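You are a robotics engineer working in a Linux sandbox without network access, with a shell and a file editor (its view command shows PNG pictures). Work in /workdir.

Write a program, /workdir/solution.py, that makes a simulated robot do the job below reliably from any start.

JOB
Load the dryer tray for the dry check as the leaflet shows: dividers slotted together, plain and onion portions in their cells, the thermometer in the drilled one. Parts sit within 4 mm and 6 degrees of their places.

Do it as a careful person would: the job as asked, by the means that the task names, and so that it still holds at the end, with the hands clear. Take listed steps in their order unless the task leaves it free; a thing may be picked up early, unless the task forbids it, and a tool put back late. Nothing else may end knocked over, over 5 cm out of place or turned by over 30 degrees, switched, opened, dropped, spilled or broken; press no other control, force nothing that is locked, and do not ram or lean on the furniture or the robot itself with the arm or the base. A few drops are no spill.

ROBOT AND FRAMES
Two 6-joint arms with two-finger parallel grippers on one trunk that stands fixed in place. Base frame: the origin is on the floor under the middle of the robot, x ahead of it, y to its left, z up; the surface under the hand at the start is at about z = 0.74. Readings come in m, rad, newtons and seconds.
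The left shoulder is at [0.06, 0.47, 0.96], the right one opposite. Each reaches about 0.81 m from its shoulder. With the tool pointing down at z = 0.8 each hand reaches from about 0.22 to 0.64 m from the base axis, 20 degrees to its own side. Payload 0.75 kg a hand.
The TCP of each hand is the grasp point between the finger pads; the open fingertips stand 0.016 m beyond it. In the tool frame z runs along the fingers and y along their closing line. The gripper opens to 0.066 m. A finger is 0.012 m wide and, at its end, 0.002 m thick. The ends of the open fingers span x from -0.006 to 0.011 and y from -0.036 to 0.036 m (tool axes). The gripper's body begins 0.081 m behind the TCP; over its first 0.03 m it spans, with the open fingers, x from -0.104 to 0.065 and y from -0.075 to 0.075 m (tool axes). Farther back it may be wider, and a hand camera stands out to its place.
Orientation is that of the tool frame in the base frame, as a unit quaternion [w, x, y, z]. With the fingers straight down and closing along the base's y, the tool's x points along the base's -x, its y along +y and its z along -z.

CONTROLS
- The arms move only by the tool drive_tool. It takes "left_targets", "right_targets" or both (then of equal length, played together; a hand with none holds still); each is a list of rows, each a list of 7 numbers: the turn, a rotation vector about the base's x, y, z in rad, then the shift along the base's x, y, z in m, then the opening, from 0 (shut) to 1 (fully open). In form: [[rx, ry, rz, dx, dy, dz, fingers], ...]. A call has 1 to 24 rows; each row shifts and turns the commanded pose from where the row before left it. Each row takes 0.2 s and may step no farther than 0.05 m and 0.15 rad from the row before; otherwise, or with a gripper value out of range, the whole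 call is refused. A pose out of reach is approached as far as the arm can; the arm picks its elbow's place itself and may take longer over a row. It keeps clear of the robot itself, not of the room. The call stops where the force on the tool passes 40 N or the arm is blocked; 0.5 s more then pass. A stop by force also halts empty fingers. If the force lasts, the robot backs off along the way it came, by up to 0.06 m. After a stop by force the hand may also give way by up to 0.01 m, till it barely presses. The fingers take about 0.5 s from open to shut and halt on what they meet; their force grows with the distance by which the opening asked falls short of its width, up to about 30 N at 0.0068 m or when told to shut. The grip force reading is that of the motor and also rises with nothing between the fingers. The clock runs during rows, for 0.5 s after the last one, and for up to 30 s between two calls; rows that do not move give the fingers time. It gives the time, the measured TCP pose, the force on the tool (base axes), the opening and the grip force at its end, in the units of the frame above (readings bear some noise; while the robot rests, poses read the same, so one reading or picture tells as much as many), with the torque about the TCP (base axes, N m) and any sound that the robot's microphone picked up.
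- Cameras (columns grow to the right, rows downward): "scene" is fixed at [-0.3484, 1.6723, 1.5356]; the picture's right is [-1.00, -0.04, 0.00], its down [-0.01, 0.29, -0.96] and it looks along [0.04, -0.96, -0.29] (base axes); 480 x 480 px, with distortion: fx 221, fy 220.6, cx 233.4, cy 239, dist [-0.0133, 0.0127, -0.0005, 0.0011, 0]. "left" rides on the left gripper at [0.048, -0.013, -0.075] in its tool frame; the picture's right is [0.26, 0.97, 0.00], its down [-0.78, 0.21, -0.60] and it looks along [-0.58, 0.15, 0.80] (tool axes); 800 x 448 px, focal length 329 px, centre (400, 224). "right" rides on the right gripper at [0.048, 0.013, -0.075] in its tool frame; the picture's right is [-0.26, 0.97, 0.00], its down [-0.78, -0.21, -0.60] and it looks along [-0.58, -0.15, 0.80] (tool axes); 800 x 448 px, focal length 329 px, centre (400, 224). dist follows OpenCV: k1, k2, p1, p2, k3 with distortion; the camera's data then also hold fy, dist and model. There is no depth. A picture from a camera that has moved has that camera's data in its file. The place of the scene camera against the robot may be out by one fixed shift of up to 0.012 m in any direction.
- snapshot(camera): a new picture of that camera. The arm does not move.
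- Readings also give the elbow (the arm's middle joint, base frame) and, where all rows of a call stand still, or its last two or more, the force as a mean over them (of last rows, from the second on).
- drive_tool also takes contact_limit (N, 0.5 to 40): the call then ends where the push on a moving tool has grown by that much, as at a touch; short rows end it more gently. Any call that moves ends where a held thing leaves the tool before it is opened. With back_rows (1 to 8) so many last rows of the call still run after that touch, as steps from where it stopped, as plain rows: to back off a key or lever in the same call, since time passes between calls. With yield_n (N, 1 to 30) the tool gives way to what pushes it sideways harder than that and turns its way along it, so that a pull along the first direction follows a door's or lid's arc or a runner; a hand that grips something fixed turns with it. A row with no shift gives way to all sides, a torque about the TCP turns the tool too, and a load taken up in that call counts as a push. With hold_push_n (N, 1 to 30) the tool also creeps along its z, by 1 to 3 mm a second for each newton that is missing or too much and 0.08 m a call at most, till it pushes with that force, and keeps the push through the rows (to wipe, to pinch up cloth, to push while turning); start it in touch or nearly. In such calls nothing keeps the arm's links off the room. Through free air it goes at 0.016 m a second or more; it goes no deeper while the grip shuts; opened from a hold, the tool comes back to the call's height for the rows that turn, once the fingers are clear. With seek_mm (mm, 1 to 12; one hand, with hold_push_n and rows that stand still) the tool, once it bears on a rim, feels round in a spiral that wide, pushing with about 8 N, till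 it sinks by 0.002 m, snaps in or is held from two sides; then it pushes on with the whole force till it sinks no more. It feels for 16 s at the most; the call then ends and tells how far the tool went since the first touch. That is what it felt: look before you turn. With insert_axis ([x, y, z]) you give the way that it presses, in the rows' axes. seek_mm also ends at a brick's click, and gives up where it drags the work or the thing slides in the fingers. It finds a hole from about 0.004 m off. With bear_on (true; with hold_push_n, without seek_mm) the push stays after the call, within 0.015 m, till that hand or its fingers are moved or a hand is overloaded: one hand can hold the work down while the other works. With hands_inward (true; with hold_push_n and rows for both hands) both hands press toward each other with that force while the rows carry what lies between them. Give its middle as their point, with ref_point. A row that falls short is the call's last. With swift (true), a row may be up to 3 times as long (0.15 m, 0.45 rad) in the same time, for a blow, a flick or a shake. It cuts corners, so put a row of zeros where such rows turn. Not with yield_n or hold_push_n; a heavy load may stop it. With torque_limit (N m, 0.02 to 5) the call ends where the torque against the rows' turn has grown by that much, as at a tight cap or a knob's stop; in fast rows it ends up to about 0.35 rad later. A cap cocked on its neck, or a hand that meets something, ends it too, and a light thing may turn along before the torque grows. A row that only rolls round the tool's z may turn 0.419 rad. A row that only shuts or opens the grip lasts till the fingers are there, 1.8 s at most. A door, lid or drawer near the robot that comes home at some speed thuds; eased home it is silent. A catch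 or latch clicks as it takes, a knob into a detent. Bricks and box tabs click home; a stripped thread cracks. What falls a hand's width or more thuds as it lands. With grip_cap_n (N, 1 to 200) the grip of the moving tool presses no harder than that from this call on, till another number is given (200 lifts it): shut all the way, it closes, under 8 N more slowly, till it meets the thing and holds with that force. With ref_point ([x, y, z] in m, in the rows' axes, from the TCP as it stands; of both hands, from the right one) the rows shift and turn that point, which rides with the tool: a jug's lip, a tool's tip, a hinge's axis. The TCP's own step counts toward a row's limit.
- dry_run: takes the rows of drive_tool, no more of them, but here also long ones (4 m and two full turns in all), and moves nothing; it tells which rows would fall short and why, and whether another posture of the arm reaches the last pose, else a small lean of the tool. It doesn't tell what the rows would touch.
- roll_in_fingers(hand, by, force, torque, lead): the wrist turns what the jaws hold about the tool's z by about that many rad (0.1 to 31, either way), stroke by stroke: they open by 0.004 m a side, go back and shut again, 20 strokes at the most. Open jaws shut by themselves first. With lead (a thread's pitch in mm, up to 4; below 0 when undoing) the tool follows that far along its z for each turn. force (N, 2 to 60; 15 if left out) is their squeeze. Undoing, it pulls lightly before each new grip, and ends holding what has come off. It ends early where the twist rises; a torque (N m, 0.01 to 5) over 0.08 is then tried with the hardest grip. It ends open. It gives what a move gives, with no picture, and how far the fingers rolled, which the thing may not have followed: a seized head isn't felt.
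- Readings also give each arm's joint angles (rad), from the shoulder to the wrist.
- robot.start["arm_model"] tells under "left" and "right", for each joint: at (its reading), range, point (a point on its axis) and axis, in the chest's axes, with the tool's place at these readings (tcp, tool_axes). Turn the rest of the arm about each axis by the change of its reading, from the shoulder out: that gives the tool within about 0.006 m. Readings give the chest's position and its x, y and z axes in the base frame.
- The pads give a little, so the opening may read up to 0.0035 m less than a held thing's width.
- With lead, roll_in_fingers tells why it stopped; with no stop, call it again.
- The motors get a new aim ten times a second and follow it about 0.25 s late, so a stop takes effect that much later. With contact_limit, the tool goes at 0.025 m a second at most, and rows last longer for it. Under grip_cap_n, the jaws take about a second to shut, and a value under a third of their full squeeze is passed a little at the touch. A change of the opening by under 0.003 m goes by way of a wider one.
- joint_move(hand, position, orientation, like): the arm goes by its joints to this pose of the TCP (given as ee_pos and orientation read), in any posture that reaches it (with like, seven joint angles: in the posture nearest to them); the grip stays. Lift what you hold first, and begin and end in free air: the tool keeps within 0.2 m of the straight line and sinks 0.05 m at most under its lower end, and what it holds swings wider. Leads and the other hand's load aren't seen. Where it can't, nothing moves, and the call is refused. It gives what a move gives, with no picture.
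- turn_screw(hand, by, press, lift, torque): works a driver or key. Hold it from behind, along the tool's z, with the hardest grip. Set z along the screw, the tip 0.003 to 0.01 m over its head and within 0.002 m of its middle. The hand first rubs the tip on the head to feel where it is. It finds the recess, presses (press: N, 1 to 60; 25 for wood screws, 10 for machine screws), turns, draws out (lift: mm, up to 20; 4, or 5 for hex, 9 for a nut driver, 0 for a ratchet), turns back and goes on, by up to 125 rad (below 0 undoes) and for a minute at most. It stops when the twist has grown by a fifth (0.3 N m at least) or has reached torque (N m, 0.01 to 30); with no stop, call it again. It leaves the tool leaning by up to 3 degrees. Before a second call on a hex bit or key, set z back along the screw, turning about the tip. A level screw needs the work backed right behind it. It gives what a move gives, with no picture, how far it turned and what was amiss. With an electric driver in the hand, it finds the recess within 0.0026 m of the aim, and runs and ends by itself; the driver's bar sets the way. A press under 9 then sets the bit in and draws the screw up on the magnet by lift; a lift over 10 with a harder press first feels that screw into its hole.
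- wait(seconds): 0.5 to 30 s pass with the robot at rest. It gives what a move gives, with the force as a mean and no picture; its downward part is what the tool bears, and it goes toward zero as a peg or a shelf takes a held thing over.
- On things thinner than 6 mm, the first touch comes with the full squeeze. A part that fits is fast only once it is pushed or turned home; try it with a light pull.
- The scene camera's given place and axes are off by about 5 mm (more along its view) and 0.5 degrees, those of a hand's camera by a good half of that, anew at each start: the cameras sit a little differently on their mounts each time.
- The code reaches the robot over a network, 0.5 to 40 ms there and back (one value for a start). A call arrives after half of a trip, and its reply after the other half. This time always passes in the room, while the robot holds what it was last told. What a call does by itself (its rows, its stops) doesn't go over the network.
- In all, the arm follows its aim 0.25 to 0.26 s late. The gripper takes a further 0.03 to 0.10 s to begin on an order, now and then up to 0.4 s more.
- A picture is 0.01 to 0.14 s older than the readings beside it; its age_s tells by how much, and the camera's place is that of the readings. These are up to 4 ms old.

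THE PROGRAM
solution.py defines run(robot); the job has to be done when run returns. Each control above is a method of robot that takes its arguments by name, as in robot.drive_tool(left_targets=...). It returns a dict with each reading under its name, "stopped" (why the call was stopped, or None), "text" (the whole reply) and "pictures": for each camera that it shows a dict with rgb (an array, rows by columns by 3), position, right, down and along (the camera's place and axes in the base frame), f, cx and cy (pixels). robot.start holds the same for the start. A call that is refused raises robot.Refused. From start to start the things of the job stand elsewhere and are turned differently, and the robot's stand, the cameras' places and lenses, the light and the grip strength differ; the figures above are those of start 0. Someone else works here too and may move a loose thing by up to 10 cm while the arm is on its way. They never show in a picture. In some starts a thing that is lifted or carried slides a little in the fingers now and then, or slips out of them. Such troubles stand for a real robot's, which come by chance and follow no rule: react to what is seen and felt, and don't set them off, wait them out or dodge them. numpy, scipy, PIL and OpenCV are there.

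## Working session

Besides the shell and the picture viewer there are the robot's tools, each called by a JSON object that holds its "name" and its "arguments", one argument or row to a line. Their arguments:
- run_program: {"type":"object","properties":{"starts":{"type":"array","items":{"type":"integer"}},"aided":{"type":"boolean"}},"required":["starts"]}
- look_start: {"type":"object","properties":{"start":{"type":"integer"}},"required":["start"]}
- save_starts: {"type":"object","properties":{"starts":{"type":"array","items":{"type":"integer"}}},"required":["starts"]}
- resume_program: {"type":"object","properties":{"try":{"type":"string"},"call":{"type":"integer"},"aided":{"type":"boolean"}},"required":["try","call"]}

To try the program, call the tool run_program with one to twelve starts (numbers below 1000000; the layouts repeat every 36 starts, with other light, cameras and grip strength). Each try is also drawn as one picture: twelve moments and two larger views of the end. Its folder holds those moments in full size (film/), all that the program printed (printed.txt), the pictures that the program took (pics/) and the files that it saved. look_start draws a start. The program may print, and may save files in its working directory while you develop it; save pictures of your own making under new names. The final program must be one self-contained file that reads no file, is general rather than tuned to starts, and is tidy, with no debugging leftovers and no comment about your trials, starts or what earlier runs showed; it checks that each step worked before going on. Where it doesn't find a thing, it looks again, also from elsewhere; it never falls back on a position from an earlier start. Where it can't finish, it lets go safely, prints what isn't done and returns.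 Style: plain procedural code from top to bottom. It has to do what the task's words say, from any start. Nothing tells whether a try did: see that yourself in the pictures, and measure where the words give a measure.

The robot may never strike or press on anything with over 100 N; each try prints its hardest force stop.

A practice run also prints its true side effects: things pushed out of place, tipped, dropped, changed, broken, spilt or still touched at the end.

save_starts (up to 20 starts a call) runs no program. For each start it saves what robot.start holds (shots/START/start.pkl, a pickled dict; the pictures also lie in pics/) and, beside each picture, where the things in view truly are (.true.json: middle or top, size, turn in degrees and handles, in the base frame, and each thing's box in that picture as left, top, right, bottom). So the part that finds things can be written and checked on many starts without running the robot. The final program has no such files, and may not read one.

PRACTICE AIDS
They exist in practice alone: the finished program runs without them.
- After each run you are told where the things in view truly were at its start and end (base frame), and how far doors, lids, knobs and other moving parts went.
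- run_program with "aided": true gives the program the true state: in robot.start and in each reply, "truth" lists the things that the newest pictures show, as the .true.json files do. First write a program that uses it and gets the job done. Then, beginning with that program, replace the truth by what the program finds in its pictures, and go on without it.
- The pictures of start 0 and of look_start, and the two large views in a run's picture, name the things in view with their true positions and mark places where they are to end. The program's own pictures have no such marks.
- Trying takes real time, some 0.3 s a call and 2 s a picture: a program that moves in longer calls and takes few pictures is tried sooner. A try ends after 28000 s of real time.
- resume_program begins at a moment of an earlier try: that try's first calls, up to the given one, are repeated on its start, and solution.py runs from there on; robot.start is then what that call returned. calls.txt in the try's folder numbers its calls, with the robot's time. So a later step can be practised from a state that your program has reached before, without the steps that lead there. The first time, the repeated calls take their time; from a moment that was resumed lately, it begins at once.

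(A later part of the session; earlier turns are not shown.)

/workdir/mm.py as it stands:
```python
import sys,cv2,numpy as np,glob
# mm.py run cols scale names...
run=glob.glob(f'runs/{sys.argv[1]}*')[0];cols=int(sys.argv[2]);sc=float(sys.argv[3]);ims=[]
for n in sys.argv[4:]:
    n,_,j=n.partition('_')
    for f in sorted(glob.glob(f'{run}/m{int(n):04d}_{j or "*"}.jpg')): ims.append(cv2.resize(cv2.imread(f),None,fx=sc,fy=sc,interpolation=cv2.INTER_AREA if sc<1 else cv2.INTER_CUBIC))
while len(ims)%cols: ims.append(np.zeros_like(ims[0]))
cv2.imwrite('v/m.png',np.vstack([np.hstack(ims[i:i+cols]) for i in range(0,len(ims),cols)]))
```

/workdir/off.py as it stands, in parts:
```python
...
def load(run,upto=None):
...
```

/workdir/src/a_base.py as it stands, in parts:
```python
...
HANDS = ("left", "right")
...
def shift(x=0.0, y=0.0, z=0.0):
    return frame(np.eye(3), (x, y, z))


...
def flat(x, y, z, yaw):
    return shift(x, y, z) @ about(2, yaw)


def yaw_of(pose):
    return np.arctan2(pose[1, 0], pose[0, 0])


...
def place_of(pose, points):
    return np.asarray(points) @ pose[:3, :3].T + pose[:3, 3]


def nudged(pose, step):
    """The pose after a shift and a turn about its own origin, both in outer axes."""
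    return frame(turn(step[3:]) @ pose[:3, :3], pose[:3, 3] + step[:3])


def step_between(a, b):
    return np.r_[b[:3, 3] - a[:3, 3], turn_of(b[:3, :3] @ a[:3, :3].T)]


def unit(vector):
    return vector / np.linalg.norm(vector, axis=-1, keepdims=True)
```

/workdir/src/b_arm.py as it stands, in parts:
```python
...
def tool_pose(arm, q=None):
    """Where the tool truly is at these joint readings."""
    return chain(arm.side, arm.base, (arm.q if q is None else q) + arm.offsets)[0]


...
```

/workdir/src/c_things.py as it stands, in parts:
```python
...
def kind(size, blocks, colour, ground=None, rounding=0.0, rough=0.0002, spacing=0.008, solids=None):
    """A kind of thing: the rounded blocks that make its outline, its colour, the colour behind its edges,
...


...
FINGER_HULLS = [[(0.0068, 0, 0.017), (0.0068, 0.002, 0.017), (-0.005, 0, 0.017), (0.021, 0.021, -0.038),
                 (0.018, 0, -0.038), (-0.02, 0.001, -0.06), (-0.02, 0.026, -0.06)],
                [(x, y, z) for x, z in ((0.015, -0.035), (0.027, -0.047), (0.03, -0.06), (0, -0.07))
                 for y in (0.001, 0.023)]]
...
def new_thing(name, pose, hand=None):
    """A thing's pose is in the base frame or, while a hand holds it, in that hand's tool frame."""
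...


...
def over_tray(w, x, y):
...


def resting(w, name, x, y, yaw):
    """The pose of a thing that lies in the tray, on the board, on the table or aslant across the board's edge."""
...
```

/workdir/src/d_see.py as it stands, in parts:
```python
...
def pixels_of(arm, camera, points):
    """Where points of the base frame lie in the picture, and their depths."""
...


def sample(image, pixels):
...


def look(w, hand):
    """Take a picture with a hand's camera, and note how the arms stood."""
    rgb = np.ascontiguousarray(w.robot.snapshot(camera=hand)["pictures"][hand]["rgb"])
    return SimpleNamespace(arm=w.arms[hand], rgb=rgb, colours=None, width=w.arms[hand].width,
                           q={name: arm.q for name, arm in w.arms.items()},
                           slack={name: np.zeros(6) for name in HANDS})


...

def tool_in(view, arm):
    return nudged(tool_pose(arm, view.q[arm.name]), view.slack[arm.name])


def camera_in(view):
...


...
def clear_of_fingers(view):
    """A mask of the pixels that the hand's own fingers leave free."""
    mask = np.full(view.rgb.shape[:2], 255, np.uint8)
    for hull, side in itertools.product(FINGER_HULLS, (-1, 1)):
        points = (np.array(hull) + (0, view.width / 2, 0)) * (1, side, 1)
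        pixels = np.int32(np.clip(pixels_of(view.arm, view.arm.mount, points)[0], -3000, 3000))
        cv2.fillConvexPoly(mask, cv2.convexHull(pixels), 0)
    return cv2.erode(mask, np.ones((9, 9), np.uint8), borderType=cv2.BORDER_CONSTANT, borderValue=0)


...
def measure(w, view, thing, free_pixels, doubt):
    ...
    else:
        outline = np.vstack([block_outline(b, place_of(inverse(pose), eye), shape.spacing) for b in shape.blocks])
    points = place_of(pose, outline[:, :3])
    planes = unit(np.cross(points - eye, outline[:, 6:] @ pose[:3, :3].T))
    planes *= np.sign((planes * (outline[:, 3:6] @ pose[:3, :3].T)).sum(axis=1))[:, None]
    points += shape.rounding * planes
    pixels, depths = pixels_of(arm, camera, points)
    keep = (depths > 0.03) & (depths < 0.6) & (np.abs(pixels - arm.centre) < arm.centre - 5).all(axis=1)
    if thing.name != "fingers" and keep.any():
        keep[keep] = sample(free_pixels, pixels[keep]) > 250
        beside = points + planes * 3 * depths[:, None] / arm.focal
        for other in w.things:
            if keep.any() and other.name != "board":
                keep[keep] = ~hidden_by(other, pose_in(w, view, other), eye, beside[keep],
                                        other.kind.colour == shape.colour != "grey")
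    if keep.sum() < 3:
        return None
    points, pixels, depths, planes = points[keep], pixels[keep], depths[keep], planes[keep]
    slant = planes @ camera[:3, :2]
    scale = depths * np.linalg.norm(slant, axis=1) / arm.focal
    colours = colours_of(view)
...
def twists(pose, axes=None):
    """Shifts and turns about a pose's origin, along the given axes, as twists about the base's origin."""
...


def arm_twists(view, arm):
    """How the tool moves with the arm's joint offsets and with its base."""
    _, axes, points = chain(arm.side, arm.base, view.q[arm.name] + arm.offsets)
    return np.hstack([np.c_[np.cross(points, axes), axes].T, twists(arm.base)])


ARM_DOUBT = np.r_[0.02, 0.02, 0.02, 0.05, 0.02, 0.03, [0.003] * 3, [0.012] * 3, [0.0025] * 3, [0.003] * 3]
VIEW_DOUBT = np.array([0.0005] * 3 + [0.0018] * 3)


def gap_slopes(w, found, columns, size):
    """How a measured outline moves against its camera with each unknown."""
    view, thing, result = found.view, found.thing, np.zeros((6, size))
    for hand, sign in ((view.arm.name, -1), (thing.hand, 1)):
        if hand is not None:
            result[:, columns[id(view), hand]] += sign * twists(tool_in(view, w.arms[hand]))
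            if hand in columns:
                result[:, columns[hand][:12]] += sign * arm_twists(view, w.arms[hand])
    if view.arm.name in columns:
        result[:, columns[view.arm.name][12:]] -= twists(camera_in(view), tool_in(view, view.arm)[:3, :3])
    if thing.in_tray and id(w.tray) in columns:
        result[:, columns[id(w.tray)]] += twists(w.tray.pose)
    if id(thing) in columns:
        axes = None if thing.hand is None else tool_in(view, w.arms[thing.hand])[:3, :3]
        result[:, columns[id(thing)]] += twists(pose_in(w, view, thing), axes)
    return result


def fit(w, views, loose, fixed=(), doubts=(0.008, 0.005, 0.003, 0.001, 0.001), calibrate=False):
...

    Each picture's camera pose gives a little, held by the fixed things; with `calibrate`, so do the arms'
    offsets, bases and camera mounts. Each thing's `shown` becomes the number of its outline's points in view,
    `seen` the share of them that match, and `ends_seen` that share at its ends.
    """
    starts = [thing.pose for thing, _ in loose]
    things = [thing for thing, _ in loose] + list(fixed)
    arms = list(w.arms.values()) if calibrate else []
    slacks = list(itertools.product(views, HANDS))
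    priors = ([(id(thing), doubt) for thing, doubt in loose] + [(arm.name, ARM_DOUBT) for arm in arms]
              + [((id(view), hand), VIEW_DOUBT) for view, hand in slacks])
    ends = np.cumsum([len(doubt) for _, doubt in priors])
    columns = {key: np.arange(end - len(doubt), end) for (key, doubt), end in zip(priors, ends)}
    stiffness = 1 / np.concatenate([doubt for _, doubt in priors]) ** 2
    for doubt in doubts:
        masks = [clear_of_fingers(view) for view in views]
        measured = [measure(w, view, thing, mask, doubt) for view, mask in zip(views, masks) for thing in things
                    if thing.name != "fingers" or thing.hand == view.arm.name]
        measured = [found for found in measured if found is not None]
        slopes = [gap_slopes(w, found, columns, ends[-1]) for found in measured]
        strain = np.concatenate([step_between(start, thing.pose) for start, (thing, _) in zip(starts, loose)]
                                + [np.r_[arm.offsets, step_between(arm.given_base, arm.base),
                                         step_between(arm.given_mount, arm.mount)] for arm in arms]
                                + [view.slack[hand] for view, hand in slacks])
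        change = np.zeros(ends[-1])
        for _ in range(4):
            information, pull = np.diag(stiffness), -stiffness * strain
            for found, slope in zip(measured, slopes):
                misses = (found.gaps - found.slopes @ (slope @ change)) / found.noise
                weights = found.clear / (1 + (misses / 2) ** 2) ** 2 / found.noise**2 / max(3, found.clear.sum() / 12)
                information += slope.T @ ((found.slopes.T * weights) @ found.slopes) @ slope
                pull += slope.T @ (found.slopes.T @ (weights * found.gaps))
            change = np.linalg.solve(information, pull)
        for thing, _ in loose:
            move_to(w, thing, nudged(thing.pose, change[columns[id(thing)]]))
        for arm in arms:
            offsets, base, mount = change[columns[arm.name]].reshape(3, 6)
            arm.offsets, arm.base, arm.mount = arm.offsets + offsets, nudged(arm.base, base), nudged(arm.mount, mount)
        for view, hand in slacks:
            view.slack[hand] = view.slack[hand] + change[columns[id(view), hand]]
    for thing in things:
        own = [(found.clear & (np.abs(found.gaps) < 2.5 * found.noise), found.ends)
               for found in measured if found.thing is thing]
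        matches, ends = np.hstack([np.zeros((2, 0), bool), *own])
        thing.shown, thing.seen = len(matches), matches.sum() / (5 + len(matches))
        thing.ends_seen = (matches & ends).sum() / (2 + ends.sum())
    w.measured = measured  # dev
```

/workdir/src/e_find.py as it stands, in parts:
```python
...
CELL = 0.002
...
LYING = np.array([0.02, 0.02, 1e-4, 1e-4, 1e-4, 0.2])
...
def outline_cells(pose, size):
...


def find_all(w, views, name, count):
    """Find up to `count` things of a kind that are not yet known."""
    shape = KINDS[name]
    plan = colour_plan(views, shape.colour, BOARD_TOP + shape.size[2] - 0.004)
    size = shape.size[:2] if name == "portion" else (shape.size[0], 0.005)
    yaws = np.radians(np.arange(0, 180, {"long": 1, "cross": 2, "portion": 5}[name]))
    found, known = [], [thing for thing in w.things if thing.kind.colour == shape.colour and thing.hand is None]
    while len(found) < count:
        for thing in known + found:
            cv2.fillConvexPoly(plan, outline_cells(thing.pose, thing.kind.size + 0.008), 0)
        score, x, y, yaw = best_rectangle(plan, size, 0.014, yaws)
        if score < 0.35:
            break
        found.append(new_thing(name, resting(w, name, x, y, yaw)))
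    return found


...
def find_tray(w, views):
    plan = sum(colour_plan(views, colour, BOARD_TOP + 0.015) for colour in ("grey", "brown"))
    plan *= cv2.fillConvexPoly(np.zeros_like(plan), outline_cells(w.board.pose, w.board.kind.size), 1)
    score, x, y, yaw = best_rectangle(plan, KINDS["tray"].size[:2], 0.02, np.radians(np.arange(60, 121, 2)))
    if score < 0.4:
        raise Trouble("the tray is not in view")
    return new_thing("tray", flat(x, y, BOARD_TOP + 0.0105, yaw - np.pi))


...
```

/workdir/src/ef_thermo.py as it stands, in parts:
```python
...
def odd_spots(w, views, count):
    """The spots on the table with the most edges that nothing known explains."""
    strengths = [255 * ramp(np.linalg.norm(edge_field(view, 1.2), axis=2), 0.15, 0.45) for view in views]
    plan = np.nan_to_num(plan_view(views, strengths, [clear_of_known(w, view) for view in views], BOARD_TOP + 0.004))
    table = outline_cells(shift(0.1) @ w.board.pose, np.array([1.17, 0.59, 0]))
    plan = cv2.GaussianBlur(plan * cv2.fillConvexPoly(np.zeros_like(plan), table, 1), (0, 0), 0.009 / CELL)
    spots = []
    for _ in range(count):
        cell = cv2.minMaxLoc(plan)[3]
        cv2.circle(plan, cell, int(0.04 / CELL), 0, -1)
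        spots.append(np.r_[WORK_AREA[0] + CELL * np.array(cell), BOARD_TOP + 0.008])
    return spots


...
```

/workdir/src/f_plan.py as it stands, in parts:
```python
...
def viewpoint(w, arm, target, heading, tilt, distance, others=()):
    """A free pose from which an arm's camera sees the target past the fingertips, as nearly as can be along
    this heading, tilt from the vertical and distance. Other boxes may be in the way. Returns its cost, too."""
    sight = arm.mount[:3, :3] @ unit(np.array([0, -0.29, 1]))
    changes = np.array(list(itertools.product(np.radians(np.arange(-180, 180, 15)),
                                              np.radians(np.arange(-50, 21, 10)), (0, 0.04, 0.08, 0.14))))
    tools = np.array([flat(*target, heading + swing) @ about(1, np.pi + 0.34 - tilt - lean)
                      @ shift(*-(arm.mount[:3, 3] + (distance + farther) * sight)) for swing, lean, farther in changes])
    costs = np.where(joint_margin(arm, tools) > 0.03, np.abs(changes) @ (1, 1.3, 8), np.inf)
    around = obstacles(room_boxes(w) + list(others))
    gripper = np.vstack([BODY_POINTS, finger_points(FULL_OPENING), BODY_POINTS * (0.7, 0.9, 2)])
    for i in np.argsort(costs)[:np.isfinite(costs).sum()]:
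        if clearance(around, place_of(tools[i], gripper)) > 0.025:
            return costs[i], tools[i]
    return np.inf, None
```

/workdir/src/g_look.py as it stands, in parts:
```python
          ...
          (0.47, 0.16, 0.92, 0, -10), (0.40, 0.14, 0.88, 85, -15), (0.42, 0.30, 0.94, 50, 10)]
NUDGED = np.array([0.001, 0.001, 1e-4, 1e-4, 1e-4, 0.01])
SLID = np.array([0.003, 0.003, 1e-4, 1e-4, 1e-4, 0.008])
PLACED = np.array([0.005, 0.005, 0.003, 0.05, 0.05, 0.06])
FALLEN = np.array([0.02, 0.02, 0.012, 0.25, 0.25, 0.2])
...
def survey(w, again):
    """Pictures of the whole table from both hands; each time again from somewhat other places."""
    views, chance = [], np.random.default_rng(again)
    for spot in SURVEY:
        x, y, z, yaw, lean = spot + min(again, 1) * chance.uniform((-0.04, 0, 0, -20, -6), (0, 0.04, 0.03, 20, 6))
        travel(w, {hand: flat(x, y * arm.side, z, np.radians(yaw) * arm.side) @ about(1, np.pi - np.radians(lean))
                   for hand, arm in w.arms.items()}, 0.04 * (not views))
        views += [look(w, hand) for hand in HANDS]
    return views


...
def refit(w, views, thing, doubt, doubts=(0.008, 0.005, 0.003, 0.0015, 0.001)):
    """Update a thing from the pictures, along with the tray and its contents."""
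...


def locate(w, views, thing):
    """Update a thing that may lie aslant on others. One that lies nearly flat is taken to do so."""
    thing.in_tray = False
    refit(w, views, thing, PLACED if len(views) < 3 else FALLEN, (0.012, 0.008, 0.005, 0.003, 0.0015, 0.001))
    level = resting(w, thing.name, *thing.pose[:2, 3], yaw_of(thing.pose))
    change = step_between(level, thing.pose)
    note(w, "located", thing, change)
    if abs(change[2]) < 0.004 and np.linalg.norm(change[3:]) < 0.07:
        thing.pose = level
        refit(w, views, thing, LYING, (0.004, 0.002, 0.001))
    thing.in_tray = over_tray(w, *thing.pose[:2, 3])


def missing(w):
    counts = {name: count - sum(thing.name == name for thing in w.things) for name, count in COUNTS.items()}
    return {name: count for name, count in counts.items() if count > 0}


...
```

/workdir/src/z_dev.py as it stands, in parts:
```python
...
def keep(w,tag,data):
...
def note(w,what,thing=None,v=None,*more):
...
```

```bash
cd /workdir && cat runs/014_start1/notes.txt | cut -c1-220; echo; cat runs/014_start17/notes.txt | cut -c1-220; cat runs/014_start1/printed.txt | tail; ls runs/014_start1/pics | head -5;  ls runs/014_start1/pics | wc -l
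```

```text
30 things [('board', '509.7 22.5 743.0', np.float64(0.91)), ('tray', '584.3 23.1 758.8', np.float64(0.61)), ('long', '436.4 40.9 756.0', np.float64(0.72)), ('cross', '352.5 136.6 755.9', np.float64(0.71)), ('cross', '392
30 checkpoint
30 == plan long left lean0 off190 yaw90 right lean10 off-215 yaw90 cost 0.5 from 436.4 40.9 756.0 gap 0.006 wanted 0.144
35 before long -0.1 -0.4 0.0 0.0 0.0 0.4 seen 0.78/0.08 n934 | true -0 -148 -2 y0 t0 est-true -18.7 1.1 -0.8 y0.2
35 TROUBLE the long is not where it was 
48 located long 0.0 0.0 1.2 -0.0 -0.3 0.0 
48 found long  seen 0.86/0.70 n1063 | true -0 -148 -2 y0 t0 est-true 3.0 0.3 -0.8 y0.0
48 checkpoint
48 == plan long left lean5 off190 yaw-89 right lean10 off-215 yaw90 cost 0.5 from 436.6 20.0 756.0 gap 0.006 wanted 0.144
52 before long 0.8 2.5 0.0 -0.0 -0.0 0.2 seen 0.95/0.69 n1498 | true -0 -148 -2 y0 t0 est-true -0.7 1.2 -0.8 y0.1
55 down long -1.8 1.1 -1.1 
56 shut long -1.6 1.1 -0.7 w 2.0 2.1
61 held long 0.5 0.4 -1.4 -0.2 -0.3 0.6 seen 0.88/0.93 n60 | true 0 1 34 y0 t1 est-true -1.0 0.4 -0.6 y-0.4
63 entry long 0.5 0.6 1.9 
64 lower long 1.1 -0.6 -0.7 
69 located long 0.0 0.0 1.2 -0.1 -0.2 0.0 
69 placed long -0.1 -0.9 -0.3 -0.0 -0.0 0.3 seen 0.87/0.26 n1224 | true 1 -1 1 y0 t0 est-true -0.1 0.9 -0.8 y0.3
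69 checkpoint
69 == plan cross right lean40 off-23 yaw0 cost 3.8 from 393.0 136.4 756.0 gap 0.061 wanted 0.145
74 before tray -1.0 0.6 0.0 0.0 0.0 0.2 seen 0.81/0.88 n111 | true 579 20 758 y-90 t0 est-true 5.0 3.3 0.9 y0.7
76 down tray -0.9 -0.9 -3.5 
77 shut tray -0.4 -1.1 -2.2 w 6.0 6.3
80 slid tray -3.5 -1.2 -0.9 
85 slid to tray 0.2 2.9 -0.0 0.0 -0.0 0.6 seen 0.90/0.89 n137 | true 519 23 758 y-90 t0 est-true 5.3 2.6 0.8 y1.1
85 checkpoint
85 == plan cross right lean20 off-17 yaw1 cost 1.3 from 394.0 -93.8 756.1 gap -0.002 wanted 0.084
88 before cross 1.6 1.5 -0.0 0.0 -0.0 0.2 seen 0.67/0.38 n249 | true 118 -131 -2 y0 t0 est-true -2.5 0.5 -0.8 y-0.7
91 down cross 2.1 -0.4 0.2 
92 shut cross 2.1 -0.4 0.4 w 66.0 2.1
98 held cross 0.2 0.6 0.7 0.1 0.6 0.4 seen 0.65/0.76 n150 | true 53 3 30 y-89 t1 est-true 0.8 0.1 -1.4 y-1.4
101 entry cross 0.2 -0.0 -1.5 
102 lower cross 1.3 0.3 -2.8 
106 located cross 0.0 0.0 2.2 -4.0 0.8 0.0 
106 placed cross -0.9 0.7 1.8 -4.0 0.9 1.2 seen 0.95/0.44 n225 | true 51 -1 1 y-88 t0 est-true 0.1 0.4 1.4 y-1.0
106 checkpoint
106 == plan cross left lean5 off-17 yaw1 cost 0.5 from 393.0 136.4 756.0 gap -0.005 wanted 0.082
110 before cross -1.8 1.2 -0.0 0.0 0.0 -0.0 seen 0.87/0.69 n268 | true -112 -131 -2 y0 t0 est-true -1.5 0.3 -0.8 y-0.7
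112 down cross 0.4 -1.0 -0.5 
113 shut cross 0.1 -1.7 -0.2 w 1.9 66.0
119 held cross -0.3 0.3 -1.1 -0.1 0.1 0.1 seen 0.55/0.64 n137 | true -49 -2 30 y-89 t1 est-true 4.5 -0.2 0.2 y-0.7
119 held cross -0.3 0.3 -1.2 -0.1 0.0 0.1 seen 0.55/0.64 n136 | true -49 -2 30 y-89 t1 est-true 4.9 -0.1 0.3 y-0.7
119 held cross -0.2 0.4 -0.3 -0.1 1.0 -0.1 seen 0.55/0.44 n134 | true -49 -2 30 y-89 t1 est-true 3.8 -0.0 -0.6 y-0.6
122 entry cross -0.4 0.8 -0.8 
123 lower cross -0.3 -1.1 -7.0 
126 held cross -0.2 0.1 -0.6 -0.2 -0.9 -0.1 seen 0.68/0.69 n149 | true -50 -4 28 y-89 t1 est-true 3.2 1.3 -0.5 y-0.2
129 entry cross -2.0 -1.0 -1.5 
130 lower cross -1.2 0.8 -3.4 
134 located cross 0.0 0.0 3.1 2.9 1.1 -0.0 
134 placed cross 0.8 -0.6 -0.5 -0.0 0.0 0.0 seen 0.97/0.67 n180 | true -49 -3 1 y-89 t0 est-true 6.5 2.0 -0.9 y-0.5
138 before cross -0.6 -1.9 0.0 -0.0 0.0 0.0 seen 0.78/0.82 n160 | true -49 -3 1 y-89 t0 est-true 6.4 0.6 -0.9 y-0.4
141 down cross 1.0 1.8 -3.8 
142 shut cross 1.0 1.7 -2.2 w 1.7 66.0
148 held cross 0.5 2.0 -0.6 0.1 0.1 0.1 seen 0.53/0.56 n142 | true -48 -4 34 y-89 t1 est-true -3.2 0.2 -0.7 y-0.6
148 held cross 0.4 2.0 -0.6 0.1 0.0 0.1 seen 0.52/0.56 n142 | true -48 -4 34 y-89 t1 est-true -4.6 0.3 -0.8 y-0.5
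148 held cross 0.6 1.6 -2.1 0.1 3.3 0.2 seen 0.26/0.40 n149 | true -48 -4 34 y-89 t1 est-true -5.1 0.1 0.7 y-0.6
148 held cross -10.7 1.7 -2.4 0.1 0.3 0.6 seen 0.43/0.06 n149 | true -48 -4 34 y-89 t1 est-true -5.1 -11.0 -0.9 y-1.1
148 held cross -10.4 1.8 -2.0 0.2 -0.5 0.6 seen 0.45/0.07 n147 | true -48 -4 34 y-89 t1 est-true -5.1 -10.7 -1.4 y-1.0
148 held cross -10.7 1.6 -2.9 0.1 2.4 0.5 seen 0.22/0.06 n155 | true -48 -4 34 y-89 t1 est-true -5.1 -11.3 -0.5 y-1.0
148 held cross 10.7 2.0 1.1 0.1 0.1 -0.0 seen 0.48/0.11 n136 | true -48 -4 34 y-89 t1 est-true -4.9 10.6 -0.7 y-0.4
148 held cross 10.6 2.0 1.2 0.1 -0.0 -0.2 seen 0.50/0.11 n140 | true -48 -4 34 y-89 t1 est-true -5.1 10.4 -0.8 y-0.3
148 held cross 13.4 1.4 -2.7 0.2 5.4 -0.4 seen 0.20/0.00 n148 | true -48 -4 34 y-89 t1 est-true -5.6 12.5 3.5 y-0.1
151 TROUBLE the cross sits badly in the fingers 
160 located cross 0.0 0.0 -1.6 1.1 4.9 0.1 
160 found cross  seen 0.38/0.21 n188
191 located cross 0.0 0.0 1.0 -6.0 -1.7 0.1 
191 found cross  seen 0.07/0.23 n189
222 located cross 0.0 0.0 8.4 -4.5 -2.8 0.1 
222 found cross  seen 0.05/0.18 n269

30 things [('board', '450.7 26.0 743.1', np.float64(0.84)), ('tray', '525.8 25.3 758.8', np.float64(0.59)), ('long', '377.5 26.5 756.0', np.float64(0.6)), ('cross', '335.8 141.9 755.9', np.float64(0.73)), ('cross', '333.
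30 checkpoint
30 == plan long left lean0 off190 yaw-90 right lean0 off-190 yaw89 cost 0.0 from 377.5 26.5 756.0 gap 0.006 wanted 0.086
34 before long 0.9 -0.1 -0.0 -0.0 -0.0 0.0 seen 0.86/0.56 n1103 | true -0 -148 -2 y0 t0 est-true 0.1 1.0 -0.7 y-0.0
37 down long 1.4 0.2 -0.6 
38 shut long 0.6 0.5 -0.3 w 2.0 2.0
43 held long 0.0 -0.1 0.9 -0.1 -0.1 0.2 seen 0.86/0.00 n37 | true 1 -1 32 y0 t0 est-true -0.1 0.7 -2.2 y-0.1
43 held long 3.3 -0.1 -37.2 0.0 -10.2 0.2 seen 0.74/0.00 n18 | true 1 -1 32 y0 t0 est-true -3.2 0.7 35.8 y-0.1
43 held long 3.9 0.2 37.1 -0.1 9.5 0.1 seen 0.79/0.00 n19 | true 1 -1 32 y0 t0 est-true -4.2 0.9 -38.4 y-0.0
43 held long -12.0 -0.1 0.9 -0.1 -0.1 0.2 seen 0.73/0.00 n47 | true 1 -1 32 y0 t0 est-true 11.9 0.6 -2.4 y-0.1
43 held long -8.7 -0.1 -37.3 0.0 -9.7 0.2 seen 0.56/0.00 n27 | true 1 -1 32 y0 t0 est-true 8.7 0.7 35.9 y-0.1
43 held long -8.0 0.3 37.1 -0.1 8.9 0.1 seen 0.65/0.00 n26 | true 1 -1 32 y0 t0 est-true 7.8 1.0 -38.5 y-0.0
43 held long 12.0 -0.1 0.8 -0.1 -0.1 0.2 seen 0.75/0.00 n46 | true 1 -1 32 y0 t0 est-true -12.1 0.6 -2.2 y-0.1
43 held long 15.2 -0.2 -37.0 -0.0 -10.7 0.2 seen 0.79/0.00 n19 | true 1 -1 32 y0 t0 est-true -15.1 0.6 35.7 y-0.1
43 held long 15.9 0.3 36.9 -0.1 9.8 0.2 seen 0.80/0.00 n20 | true 1 -1 32 y0 t0 est-true -16.1 0.9 -38.2 y-0.0
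46 TROUBLE the long sits badly in the fingers 
58 located long 0.0 0.0 2.0 0.3 -0.8 -0.0 
58 found long  seen 0.68/0.00 n1097 | true -1 -146 -2 y0 t0 est-true 19.7 -0.4 -0.7 y-0.2
58 checkpoint
58 == plan long left lean0 off190 yaw-90 right lean0 off-190 yaw89 cost 0.0 from 379.1 8.2 756.0 gap 0.004 wanted 0.086
62 before long 1.1 2.6 -0.0 -0.0 -0.0 0.3 seen 0.83/0.00 n1091 | true -1 -146 -2 y0 t0 est-true 17.0 0.7 -0.7 y-0.2
62 TROUBLE the long is not where it was 
74 located long 0.0 0.0 2.4 0.4 -0.9 -0.0 
74 found long  seen 0.72/0.53 n1064 | true -1 -146 -2 y0 t0 est-true 0.9 -0.4 -0.7 y-0.2
74 checkpoint
74 == plan long left lean0 off190 yaw-90 right lean0 off-190 yaw-90 cost 0.0 from 379.6 26.5 756.0 gap 0.003 wanted 0.086
79 before long -0.6 0.5 -0.0 -0.0 0.0 -0.2 seen 0.78/0.93 n693 | true -1 -146 -2 y0 t0 est-true 0.5 0.4 -0.7 y-0.5
81 down long 0.7 -0.2 0.9 
82 shut long 0.4 0.2 1.1 w 1.9 2.2
87 held long 0.1 -0.2 0.0 0.1 -0.9 0.3 seen 0.71/0.00 n37 | true 0 0 30 y0 t0 est-true -1.2 0.2 -1.6 y-0.3
87 held long 3.6 -0.1 -37.1 -0.0 -10.5 0.3 seen 0.78/0.00 n18 | true 0 0 30 y0 t0 est-true -4.4 0.7 35.6 y-0.0
87 held long 3.6 0.3 37.1 -0.1 9.1 0.2 seen 0.76/0.00 n20 | true 0 0 30 y0 t0 est-true -5.1 0.4 -38.7 y-0.2
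87 held long -9.0 -0.2 -0.3 0.0 -0.9 0.3 seen 0.65/0.12 n47 | true 0 0 30 y0 t0 est-true 7.8 0.2 -1.3 y-0.2
87 held long -8.3 -0.1 -37.3 0.0 -9.8 0.2 seen 0.56/0.00 n27 | true 0 0 30 y0 t0 est-true 7.6 0.7 35.6 y-0.1
87 held long -8.4 0.3 37.2 -0.1 8.7 0.2 seen 0.61/0.00 n28 | true 0 0 30 y0 t0 est-true 6.9 0.4 -38.9 y-0.2
87 held long 12.0 -0.1 -0.1 0.1 -0.9 0.3 seen 0.74/0.00 n37 | true 0 0 30 y0 t0 est-true -13.2 0.3 -1.4 y-0.3
87 held long 15.5 -0.2 -36.9 -0.0 -10.8 0.3 seen 0.79/0.00 n19 | true 0 0 30 y0 t0 est-true -16.3 0.6 35.5 y-0.1
87 held long 15.5 0.3 37.1 -0.1 9.7 0.2 seen 0.76/0.00 n20 | true 0 0 30 y0 t0 est-true -17.1 0.4 -38.5 y-0.2
90 TROUBLE the long sits badly in the fingers 
103 located long 0.0 0.0 2.0 0.3 -0.9 -0.0 
103 found long  seen 0.69/0.00 n1079 | true -0 -148 -2 y-1 t0 est-true 18.0 -0.7 -0.7 y0.6
103 checkpoint
103 == plan long left lean0 off190 yaw-90 right lean0 off-190 yaw89 cost 0.0 from 377.0 8.7 756.0 gap 0.005 wanted 0.086
107 before long 0.7 2.1 -0.0 -0.0 -0.0 0.1 seen 0.83/0.00 n1096 | true -0 -148 -2 y-1 t0 est-true 15.9 0.5 -0.7 y0.6
107 TROUBLE the long is not where it was 
119 located long 0.0 0.0 2.2 0.3 -0.9 -0.0 
119 found long  seen 0.68/0.05 n1077 | true -0 -148 -2 y-1 t0 est-true 19.8 -0.7 -0.7 y0.5
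123 before tray -0.8 1.1 -0.0 -0.0 -0.0 0.4 seen 0.79/0.88 n108 | true 528 27 758 y-90 t0 est-true -2.7 -1.3 0.7 y-0.2
127 down tray -1.0 0.1 -1.9 
128 shut tray -0.9 0.1 -1.6 w 6.0 6.1
129 slid tray 1.0 0.1 -0.0 
134 slid to tray 0.9 0.1 0.0 0.0 -0.0 0.2 seen 0.70/0.88 n142 | true 529 27 758 y-90 t0 est-true -2.3 -1.6 0.8 y-0.2
  File "solution.py", line 1530, in run
    recover(w)
    ~~~~~~~^^^
  File "solution.py", line 1445, in recover
    find_again(w, thing.pose[:3, 3])
    ~~~~~~~~~~^^^^^^^^^^^^^^^^^^^^^^
  File "solution.py", line 1145, in find_again
    raise Trouble("cannot find every " + " and ".join(missing(w)))
<run_path>.Trouble: cannot find every cross
calls 222 pictures 91 real s 430 cpu 107
000_left.json
000_left.png
000_right.json
000_right.png
000_scene.json
188
```

View /workdir/runs/014_start1/film.png

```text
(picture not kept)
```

```bash
cd /workdir && python mm.py 014_start1 2 0.9 110 88 85 69 && echo ok
```

```text
ok
```

View /workdir/v/m.png

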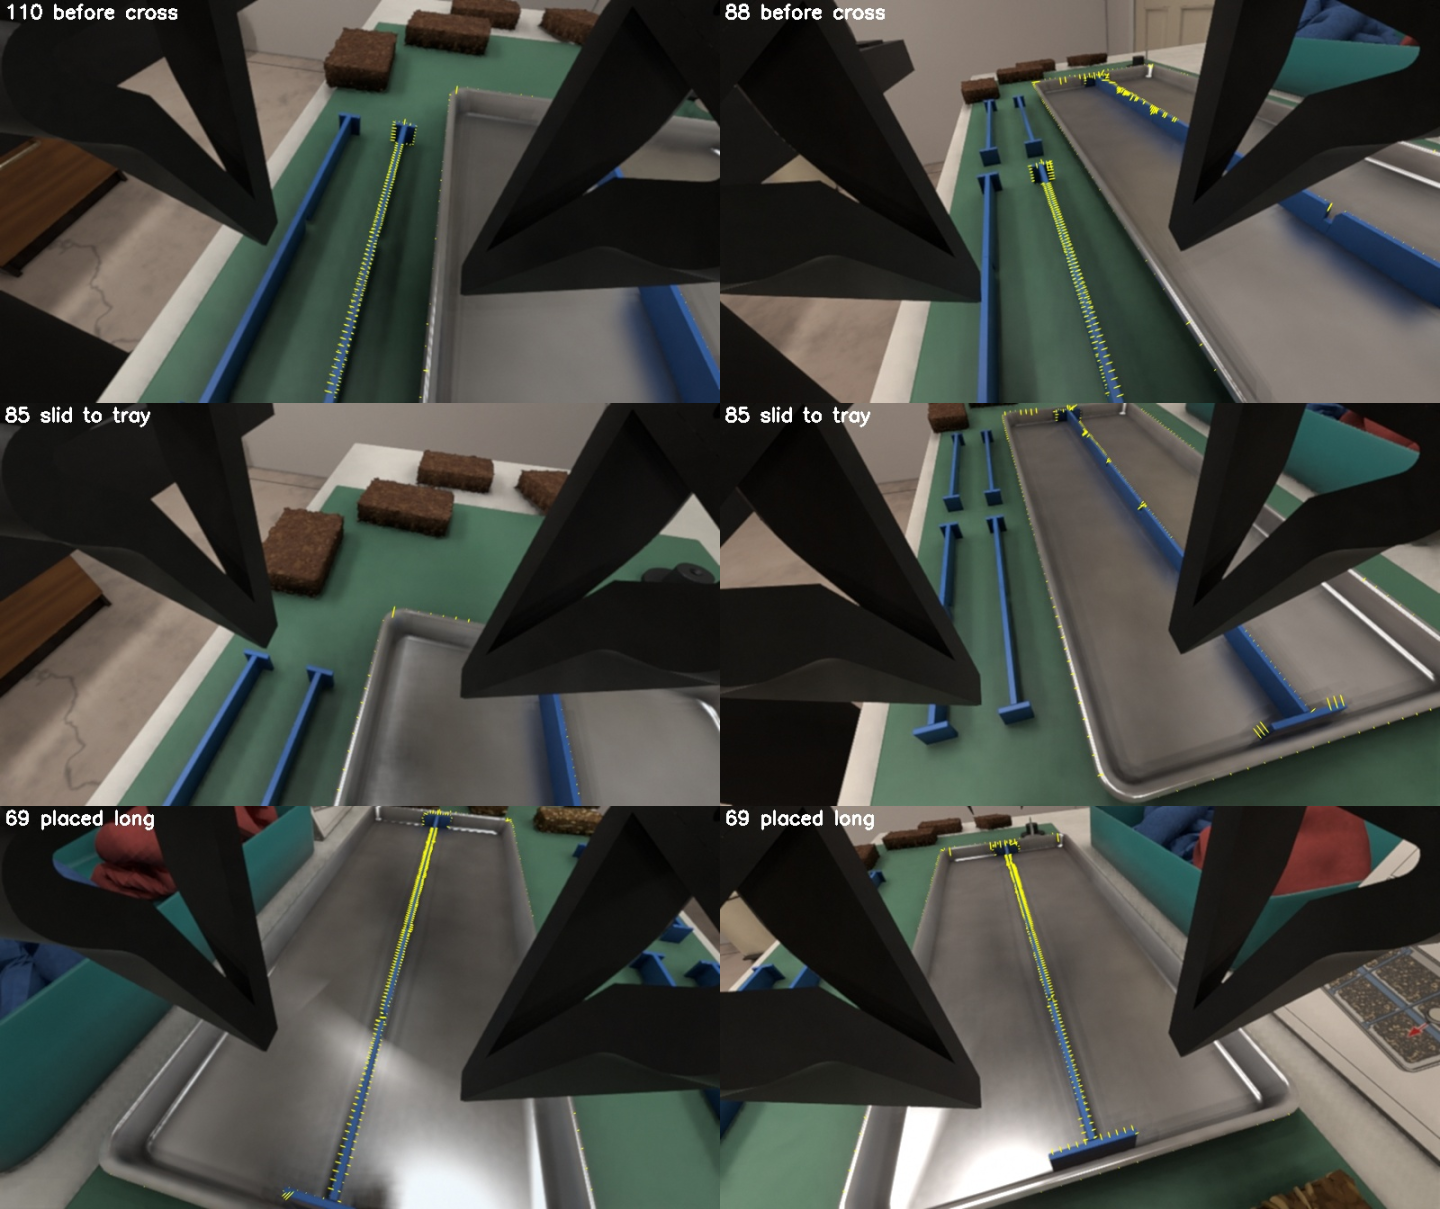

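```bash
cd /workdir && python mm.py 014_start1 2 0.9 98 119 148 && echo ok
```

```text
ok
```

View /workdir/v/m.png

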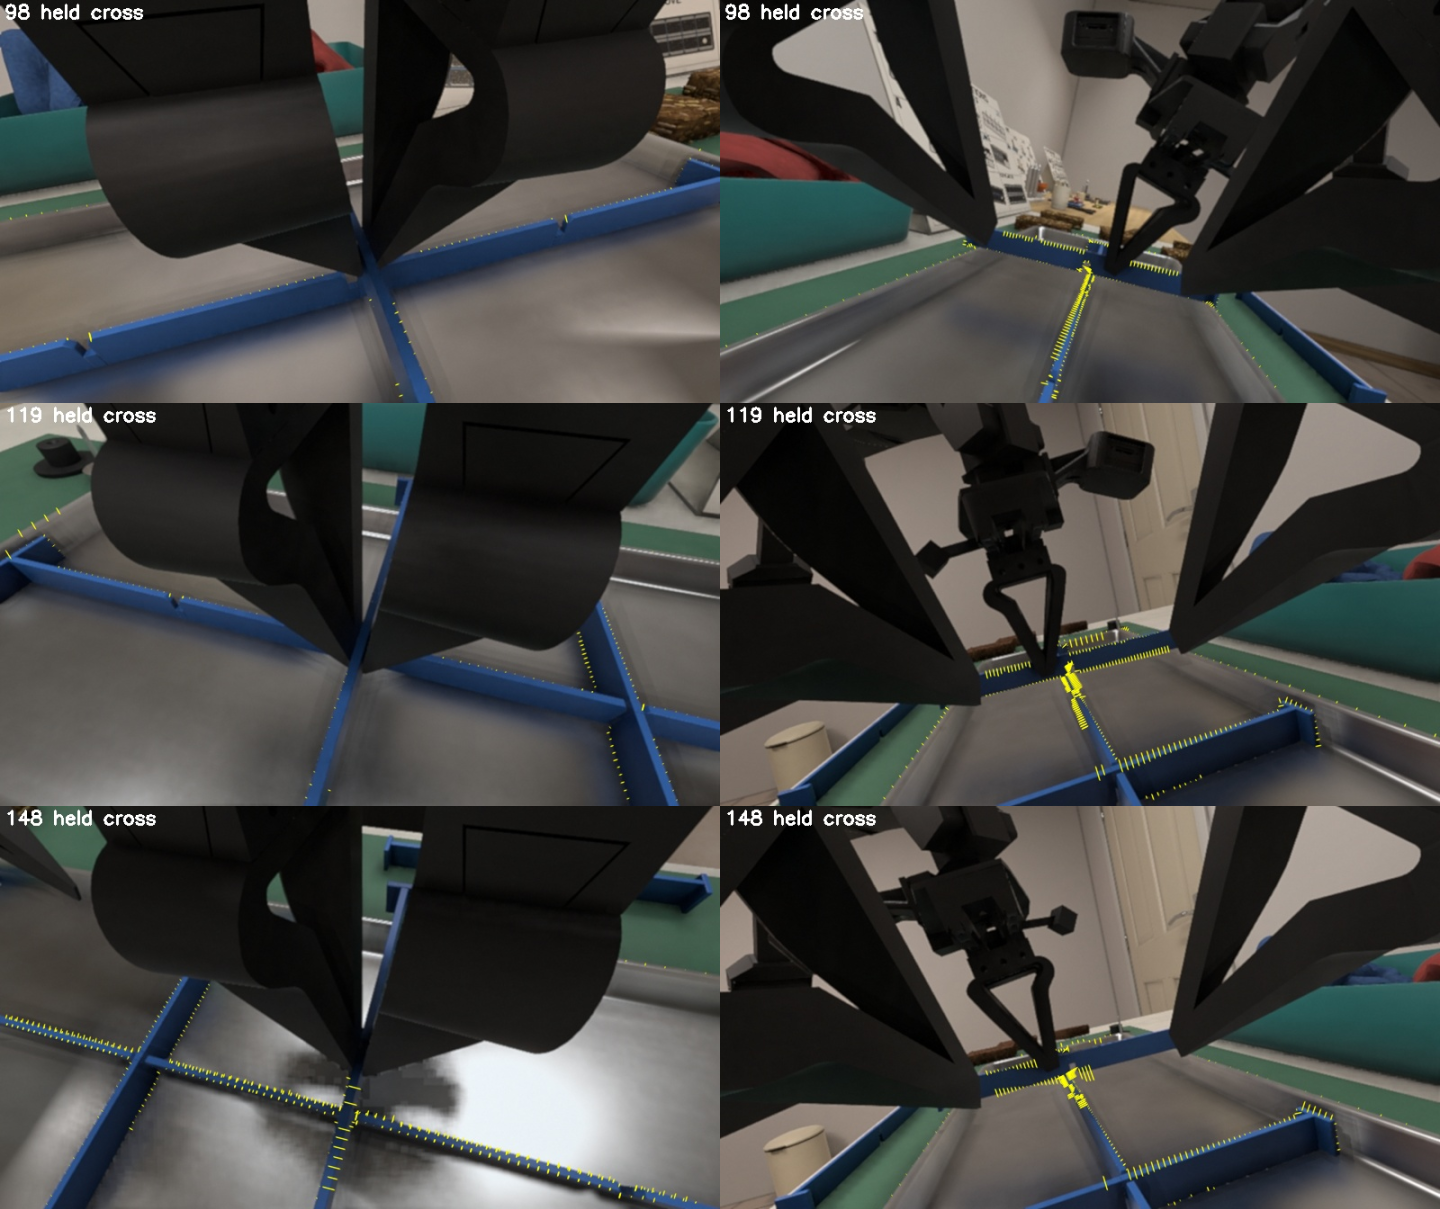

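```bash
cd /workdir && python - <<'EOF'
import re
def sub(path,a,b,cnt=1):
    s=open(path).read()
    assert a in s,(path,a)
    open(path,'w').write(s.replace(a,b) if cnt==0 else s.replace(a,b,cnt))
D='src/d_see.py'
sub(D,'''def look(w, hand):
    """Take a picture with a hand's camera, and note how the arms stood."""
    rgb = np.ascontiguousarray(w.robot.snapshot(camera=hand)["pictures"][hand]["rgb"])
    return SimpleNamespace(arm=w.arms[hand], rgb=rgb, colours=None, width=w.arms[hand].width,
                           q={name: arm.q for name, arm in w.arms.items()},
                           slack={name: np.zeros(6) for name in HANDS})
''','''SURVEYING = np.array([0.0005] * 3 + [0.0018] * 3)
WORKING = np.array([0.0005, 0.0005, 0.0012, 0.004, 0.004, 0.002])
WATCHING = np.array([0.0025] * 3 + [0.007] * 3)


def look(w, hand, doubt=WORKING):
    """Take a picture with a hand's camera, and note how the arms stood and how doubtful its pose is."""
    rgb = np.ascontiguousarray(w.robot.snapshot(camera=hand)["pictures"][hand]["rgb"])
    return SimpleNamespace(arm=w.arms[hand], rgb=rgb, colours=None, doubt=doubt, slack=np.zeros(6),
                           stances=[(arm, arm.q, arm.width) for arm in w.arms.values()], width=w.arms[hand].width)
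''')
sub(D,'''def tool_in(view, arm):
    return nudged(tool_pose(arm, view.q[arm.name]), view.slack[arm.name])
''','''def joints_in(view, arm):
    return next(q for other, q, _ in view.stances if other is arm)


def tool_in(view, arm):
    return nudged(tool_pose(arm, joints_in(view, arm)), view.slack * (arm is view.arm))
''')
sub(D,'''    """A mask of the pixels that the hand's own fingers leave free."""
    mask = np.full(view.rgb.shape[:2], 255, np.uint8)
    for hull, side in itertools.product(FINGER_HULLS, (-1, 1)):
        points = (np.array(hull) + (0, view.width / 2, 0)) * (1, side, 1)
        pixels = np.int32(np.clip(pixels_of(view.arm, view.arm.mount, points)[0], -3000, 3000))
        cv2.fillConvexPoly(mask, cv2.convexHull(pixels), 0)
''','''    """A mask of the pixels that the fingers of both hands leave free."""
    mask, camera = np.full(view.rgb.shape[:2], 255, np.uint8), camera_in(view)
    for (arm, _, width), hull, side in itertools.product(view.stances, FINGER_HULLS, (-1, 1)):
        points = place_of(tool_in(view, arm), (np.array(hull) + (0, width / 2, 0)) * (1, side, 1))
        pixels, depths = pixels_of(view.arm, camera, points)
        if arm is view.arm or depths.min() > 0.02:
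            cv2.fillConvexPoly(mask, cv2.convexHull(np.int32(np.clip(pixels, -3000, 3000))), 0)
''')
sub(D,'''    if thing.name != "fingers" and keep.any():
        keep[keep] = sample(free_pixels, pixels[keep]) > 250
''','''    if thing.name != "fingers" and keep.any():
        keep[keep] = sample(free_pixels, pixels[keep]) > 250
        apart = np.unique(np.round(np.c_[pixels / 4, planes]), axis=0, return_index=True)[1]
        keep &= np.isin(np.arange(len(keep)), apart)
''')
sub(D,'view.q[arm.name] + arm.offsets','joints_in(view, arm) + arm.offsets')
sub(D,'VIEW_DOUBT = np.array([0.0005] * 3 + [0.0018] * 3)\n','')
sub(D,'''        if hand is not None:
            result[:, columns[id(view), hand]] += sign * twists(tool_in(view, w.arms[hand]))
            if hand in columns:
                result[:, columns[hand][:12]] += sign * arm_twists(view, w.arms[hand])
''','''        if hand == view.arm.name:
            result[:, columns[id(view)]] += sign * twists(tool_in(view, view.arm))
        if hand in columns:
            result[:, columns[hand][:12]] += sign * arm_twists(view, w.arms[hand])
''')
sub(D,'    slacks = list(itertools.product(views, HANDS))\n','')
sub(D,'[((id(view), hand), VIEW_DOUBT) for view, hand in slacks]','[(id(view), view.doubt) for view in views]')
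sub(D,'[view.slack[hand] for view, hand in slacks]','[view.slack for view in views]')
sub(D,'''        for view, hand in slacks:
            view.slack[hand] = view.slack[hand] + change[columns[id(view), hand]]
''','''        for view in views:
            view.slack = view.slack + change[columns[id(view)]]
''')
E='src/e_find.py'
sub(E,'''def find_all(w, views, name, count):''','''def area_of(plan, pose, size):
    return cv2.fillConvexPoly(np.zeros_like(plan), outline_cells(pose, size), 1)


def find_all(w, views, name, count):''')
sub(E,'''        found.append(new_thing(name, resting(w, name, x, y, yaw)))
''','''        poses = [flat(x, y, 0, yaw) @ shift(along) for along in sorted(np.arange(-0.024, 0.025, CELL), key=abs)]
        pose = max(poses, key=lambda pose: np.nansum(plan * area_of(plan, pose, shape.size + 0.002)))
        found.append(new_thing(name, resting(w, name, *pose[:2, 3], yaw)))
''')
sub(E,'poses = [flat(x, y, 0, yaw) @ shift(along) for along in sorted(np.arange(-0.024, 0.025, CELL), key=abs)]',
 'reach = 12 if shape.colour == "blue" else 0\n        poses = [flat(x, y, 0, yaw) @ shift(CELL * along) for along in range(-reach, reach + 1)]')
sub(E,'plan *= cv2.fillConvexPoly(np.zeros_like(plan), outline_cells(w.board.pose, w.board.kind.size), 1)','plan *= area_of(plan, w.board.pose, w.board.kind.size)',0)
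T='src/ef_thermo.py'
sub(T,'''    table = outline_cells(shift(0.1) @ w.board.pose, np.array([1.17, 0.59, 0]))
    plan = cv2.GaussianBlur(plan * cv2.fillConvexPoly(np.zeros_like(plan), table, 1), (0, 0), 0.009 / CELL)
''','''    plan *= area_of(plan, shift(0.1) @ w.board.pose, np.array([1.17, 0.59, 0]))
    plan = cv2.GaussianBlur(plan, (0, 0), 0.009 / CELL)
''')
F='src/f_plan.py'
sub(F,'unit(np.array([0, -0.29, 1]))','unit(np.array([0, -0.38, 1]))')
sub(F,'np.pi + 0.34 - tilt - lean','np.pi + 0.26 - tilt - lean')
G='src/g_look.py'
sub(G,'views += [look(w, hand) for hand in HANDS]','views += [look(w, hand, SURVEYING) for hand in HANDS]')
sub(G,'NUDGED = np.array([0.001, 0.001, 1e-4, 1e-4, 1e-4, 0.01])','NUDGED = np.array([0.001, 0.0002, 1e-4, 1e-4, 1e-4, 0.004])')
s=open(G).read()
a=s.index('def locate(');b=s.index('def missing(')
s=s[:a]+'''def locate(w, views, thing):
    """Update a thing that lies flat or, if that matches the pictures clearly better, aslant on others."""
    thing.in_tray = False
    expected = thing.pose
    refit(w, views, thing, PLACED if len(views) < 3 else FALLEN, (0.012, 0.008, 0.005, 0.003, 0.0015, 0.001))
    aslant, matched = thing.pose, thing.seen
    note(w, "aslant", thing, step_between(expected, thing.pose), matched)
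    thing.pose = resting(w, thing.name, *expected[:2, 3], yaw_of(expected))
    refit(w, views, thing, LYING)
    note(w, "level", thing, step_between(expected, thing.pose), thing.seen)
    if matched > thing.seen + 0.12:
        thing.pose, thing.seen = aslant, matched
    thing.in_tray = over_tray(w, *thing.pose[:2, 3])


'''+s[b:]
open(G,'w').write(s)
EOF
python - <<'EOF'
import glob,json,numpy as np
for s in range(36):
    T={}
    for k in (s,s+36,s+72):
        for f in glob.glob(f'/workdir/shots/{k}/pics/*.true.json'):
            j=json.load(open(f))
            for t in (j if isinstance(j,list) else j['things']): T[(t['name'],tuple(np.round(t['centre'],2)))]=t
    th=[t for t in T.values() if 'thermom' in t['name'] and 'stand' not in t['name']]
    tr=[t for t in T.values() if 'dryer tray' in t['name']]
    print(s,len(T),'tray',tr[0]['centre'][:2] if tr else None,[(t['centre'],t['yaw'],t['tilt']) for t in th])
print(th)
EOF
```

```text
0 16 tray [0.579, -0.03] []
1 17 tray [0.578, 0.02] []
2 16 tray [0.536, 0.027] []
3 16 tray [0.579, 0.07] []
4 16 tray [0.578, 0.02] []
5 16 tray [0.529, 0.02] []
6 16 tray [0.629, 0.07] []
7 16 tray [0.579, 0.07] []
8 16 tray [0.529, 0.02] []
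9 16 tray [0.528, 0.12] []
10 16 tray [0.536, 0.024] []
11 16 tray [0.578, -0.03] []
12 16 tray [0.579, 0.07] []
13 16 tray [0.529, 0.07] []
14 16 tray [0.629, 0.12] []
15 16 tray [0.628, 0.07] []
16 16 tray [0.529, 0.07] [([0.405, 0.455, 0.768], -166.0, 180)]
17 16 tray [0.528, 0.027] []
18 16 tray [0.578, 0.07] []
19 16 tray [0.529, 0.02] []
20 16 tray [0.536, 0.028] []
21 16 tray [0.579, -0.03] []
22 16 tray [0.529, 0.07] [([0.58, 0.386, 0.763], -14.0, 92)]
23 16 tray [0.579, -0.03] [([0.632, 0.385, 0.768], 9.0, 180)]
24 16 tray [0.579, -0.03] []
25 16 tray [0.529, -0.03] [([0.397, 0.435, 0.764], 169.0, 159)]
26 16 tray [0.579, 0.02] []
27 16 tray [0.579, -0.03] []
28 16 tray [0.528, 0.02] []
29 16 tray [0.578, 0.07] []
30 16 tray [0.529, 0.02] [([0.674, 0.321, 0.749], 78.0, 66)]
31 16 tray [0.528, 0.02] []
32 16 tray [0.528, 0.02] []
33 16 tray [0.579, -0.03] [([0.721, 0.333, 0.76], -151.0, 180)]
34 16 tray [0.578, -0.03] []
35 16 tray [0.579, -0.08] []
[]
```

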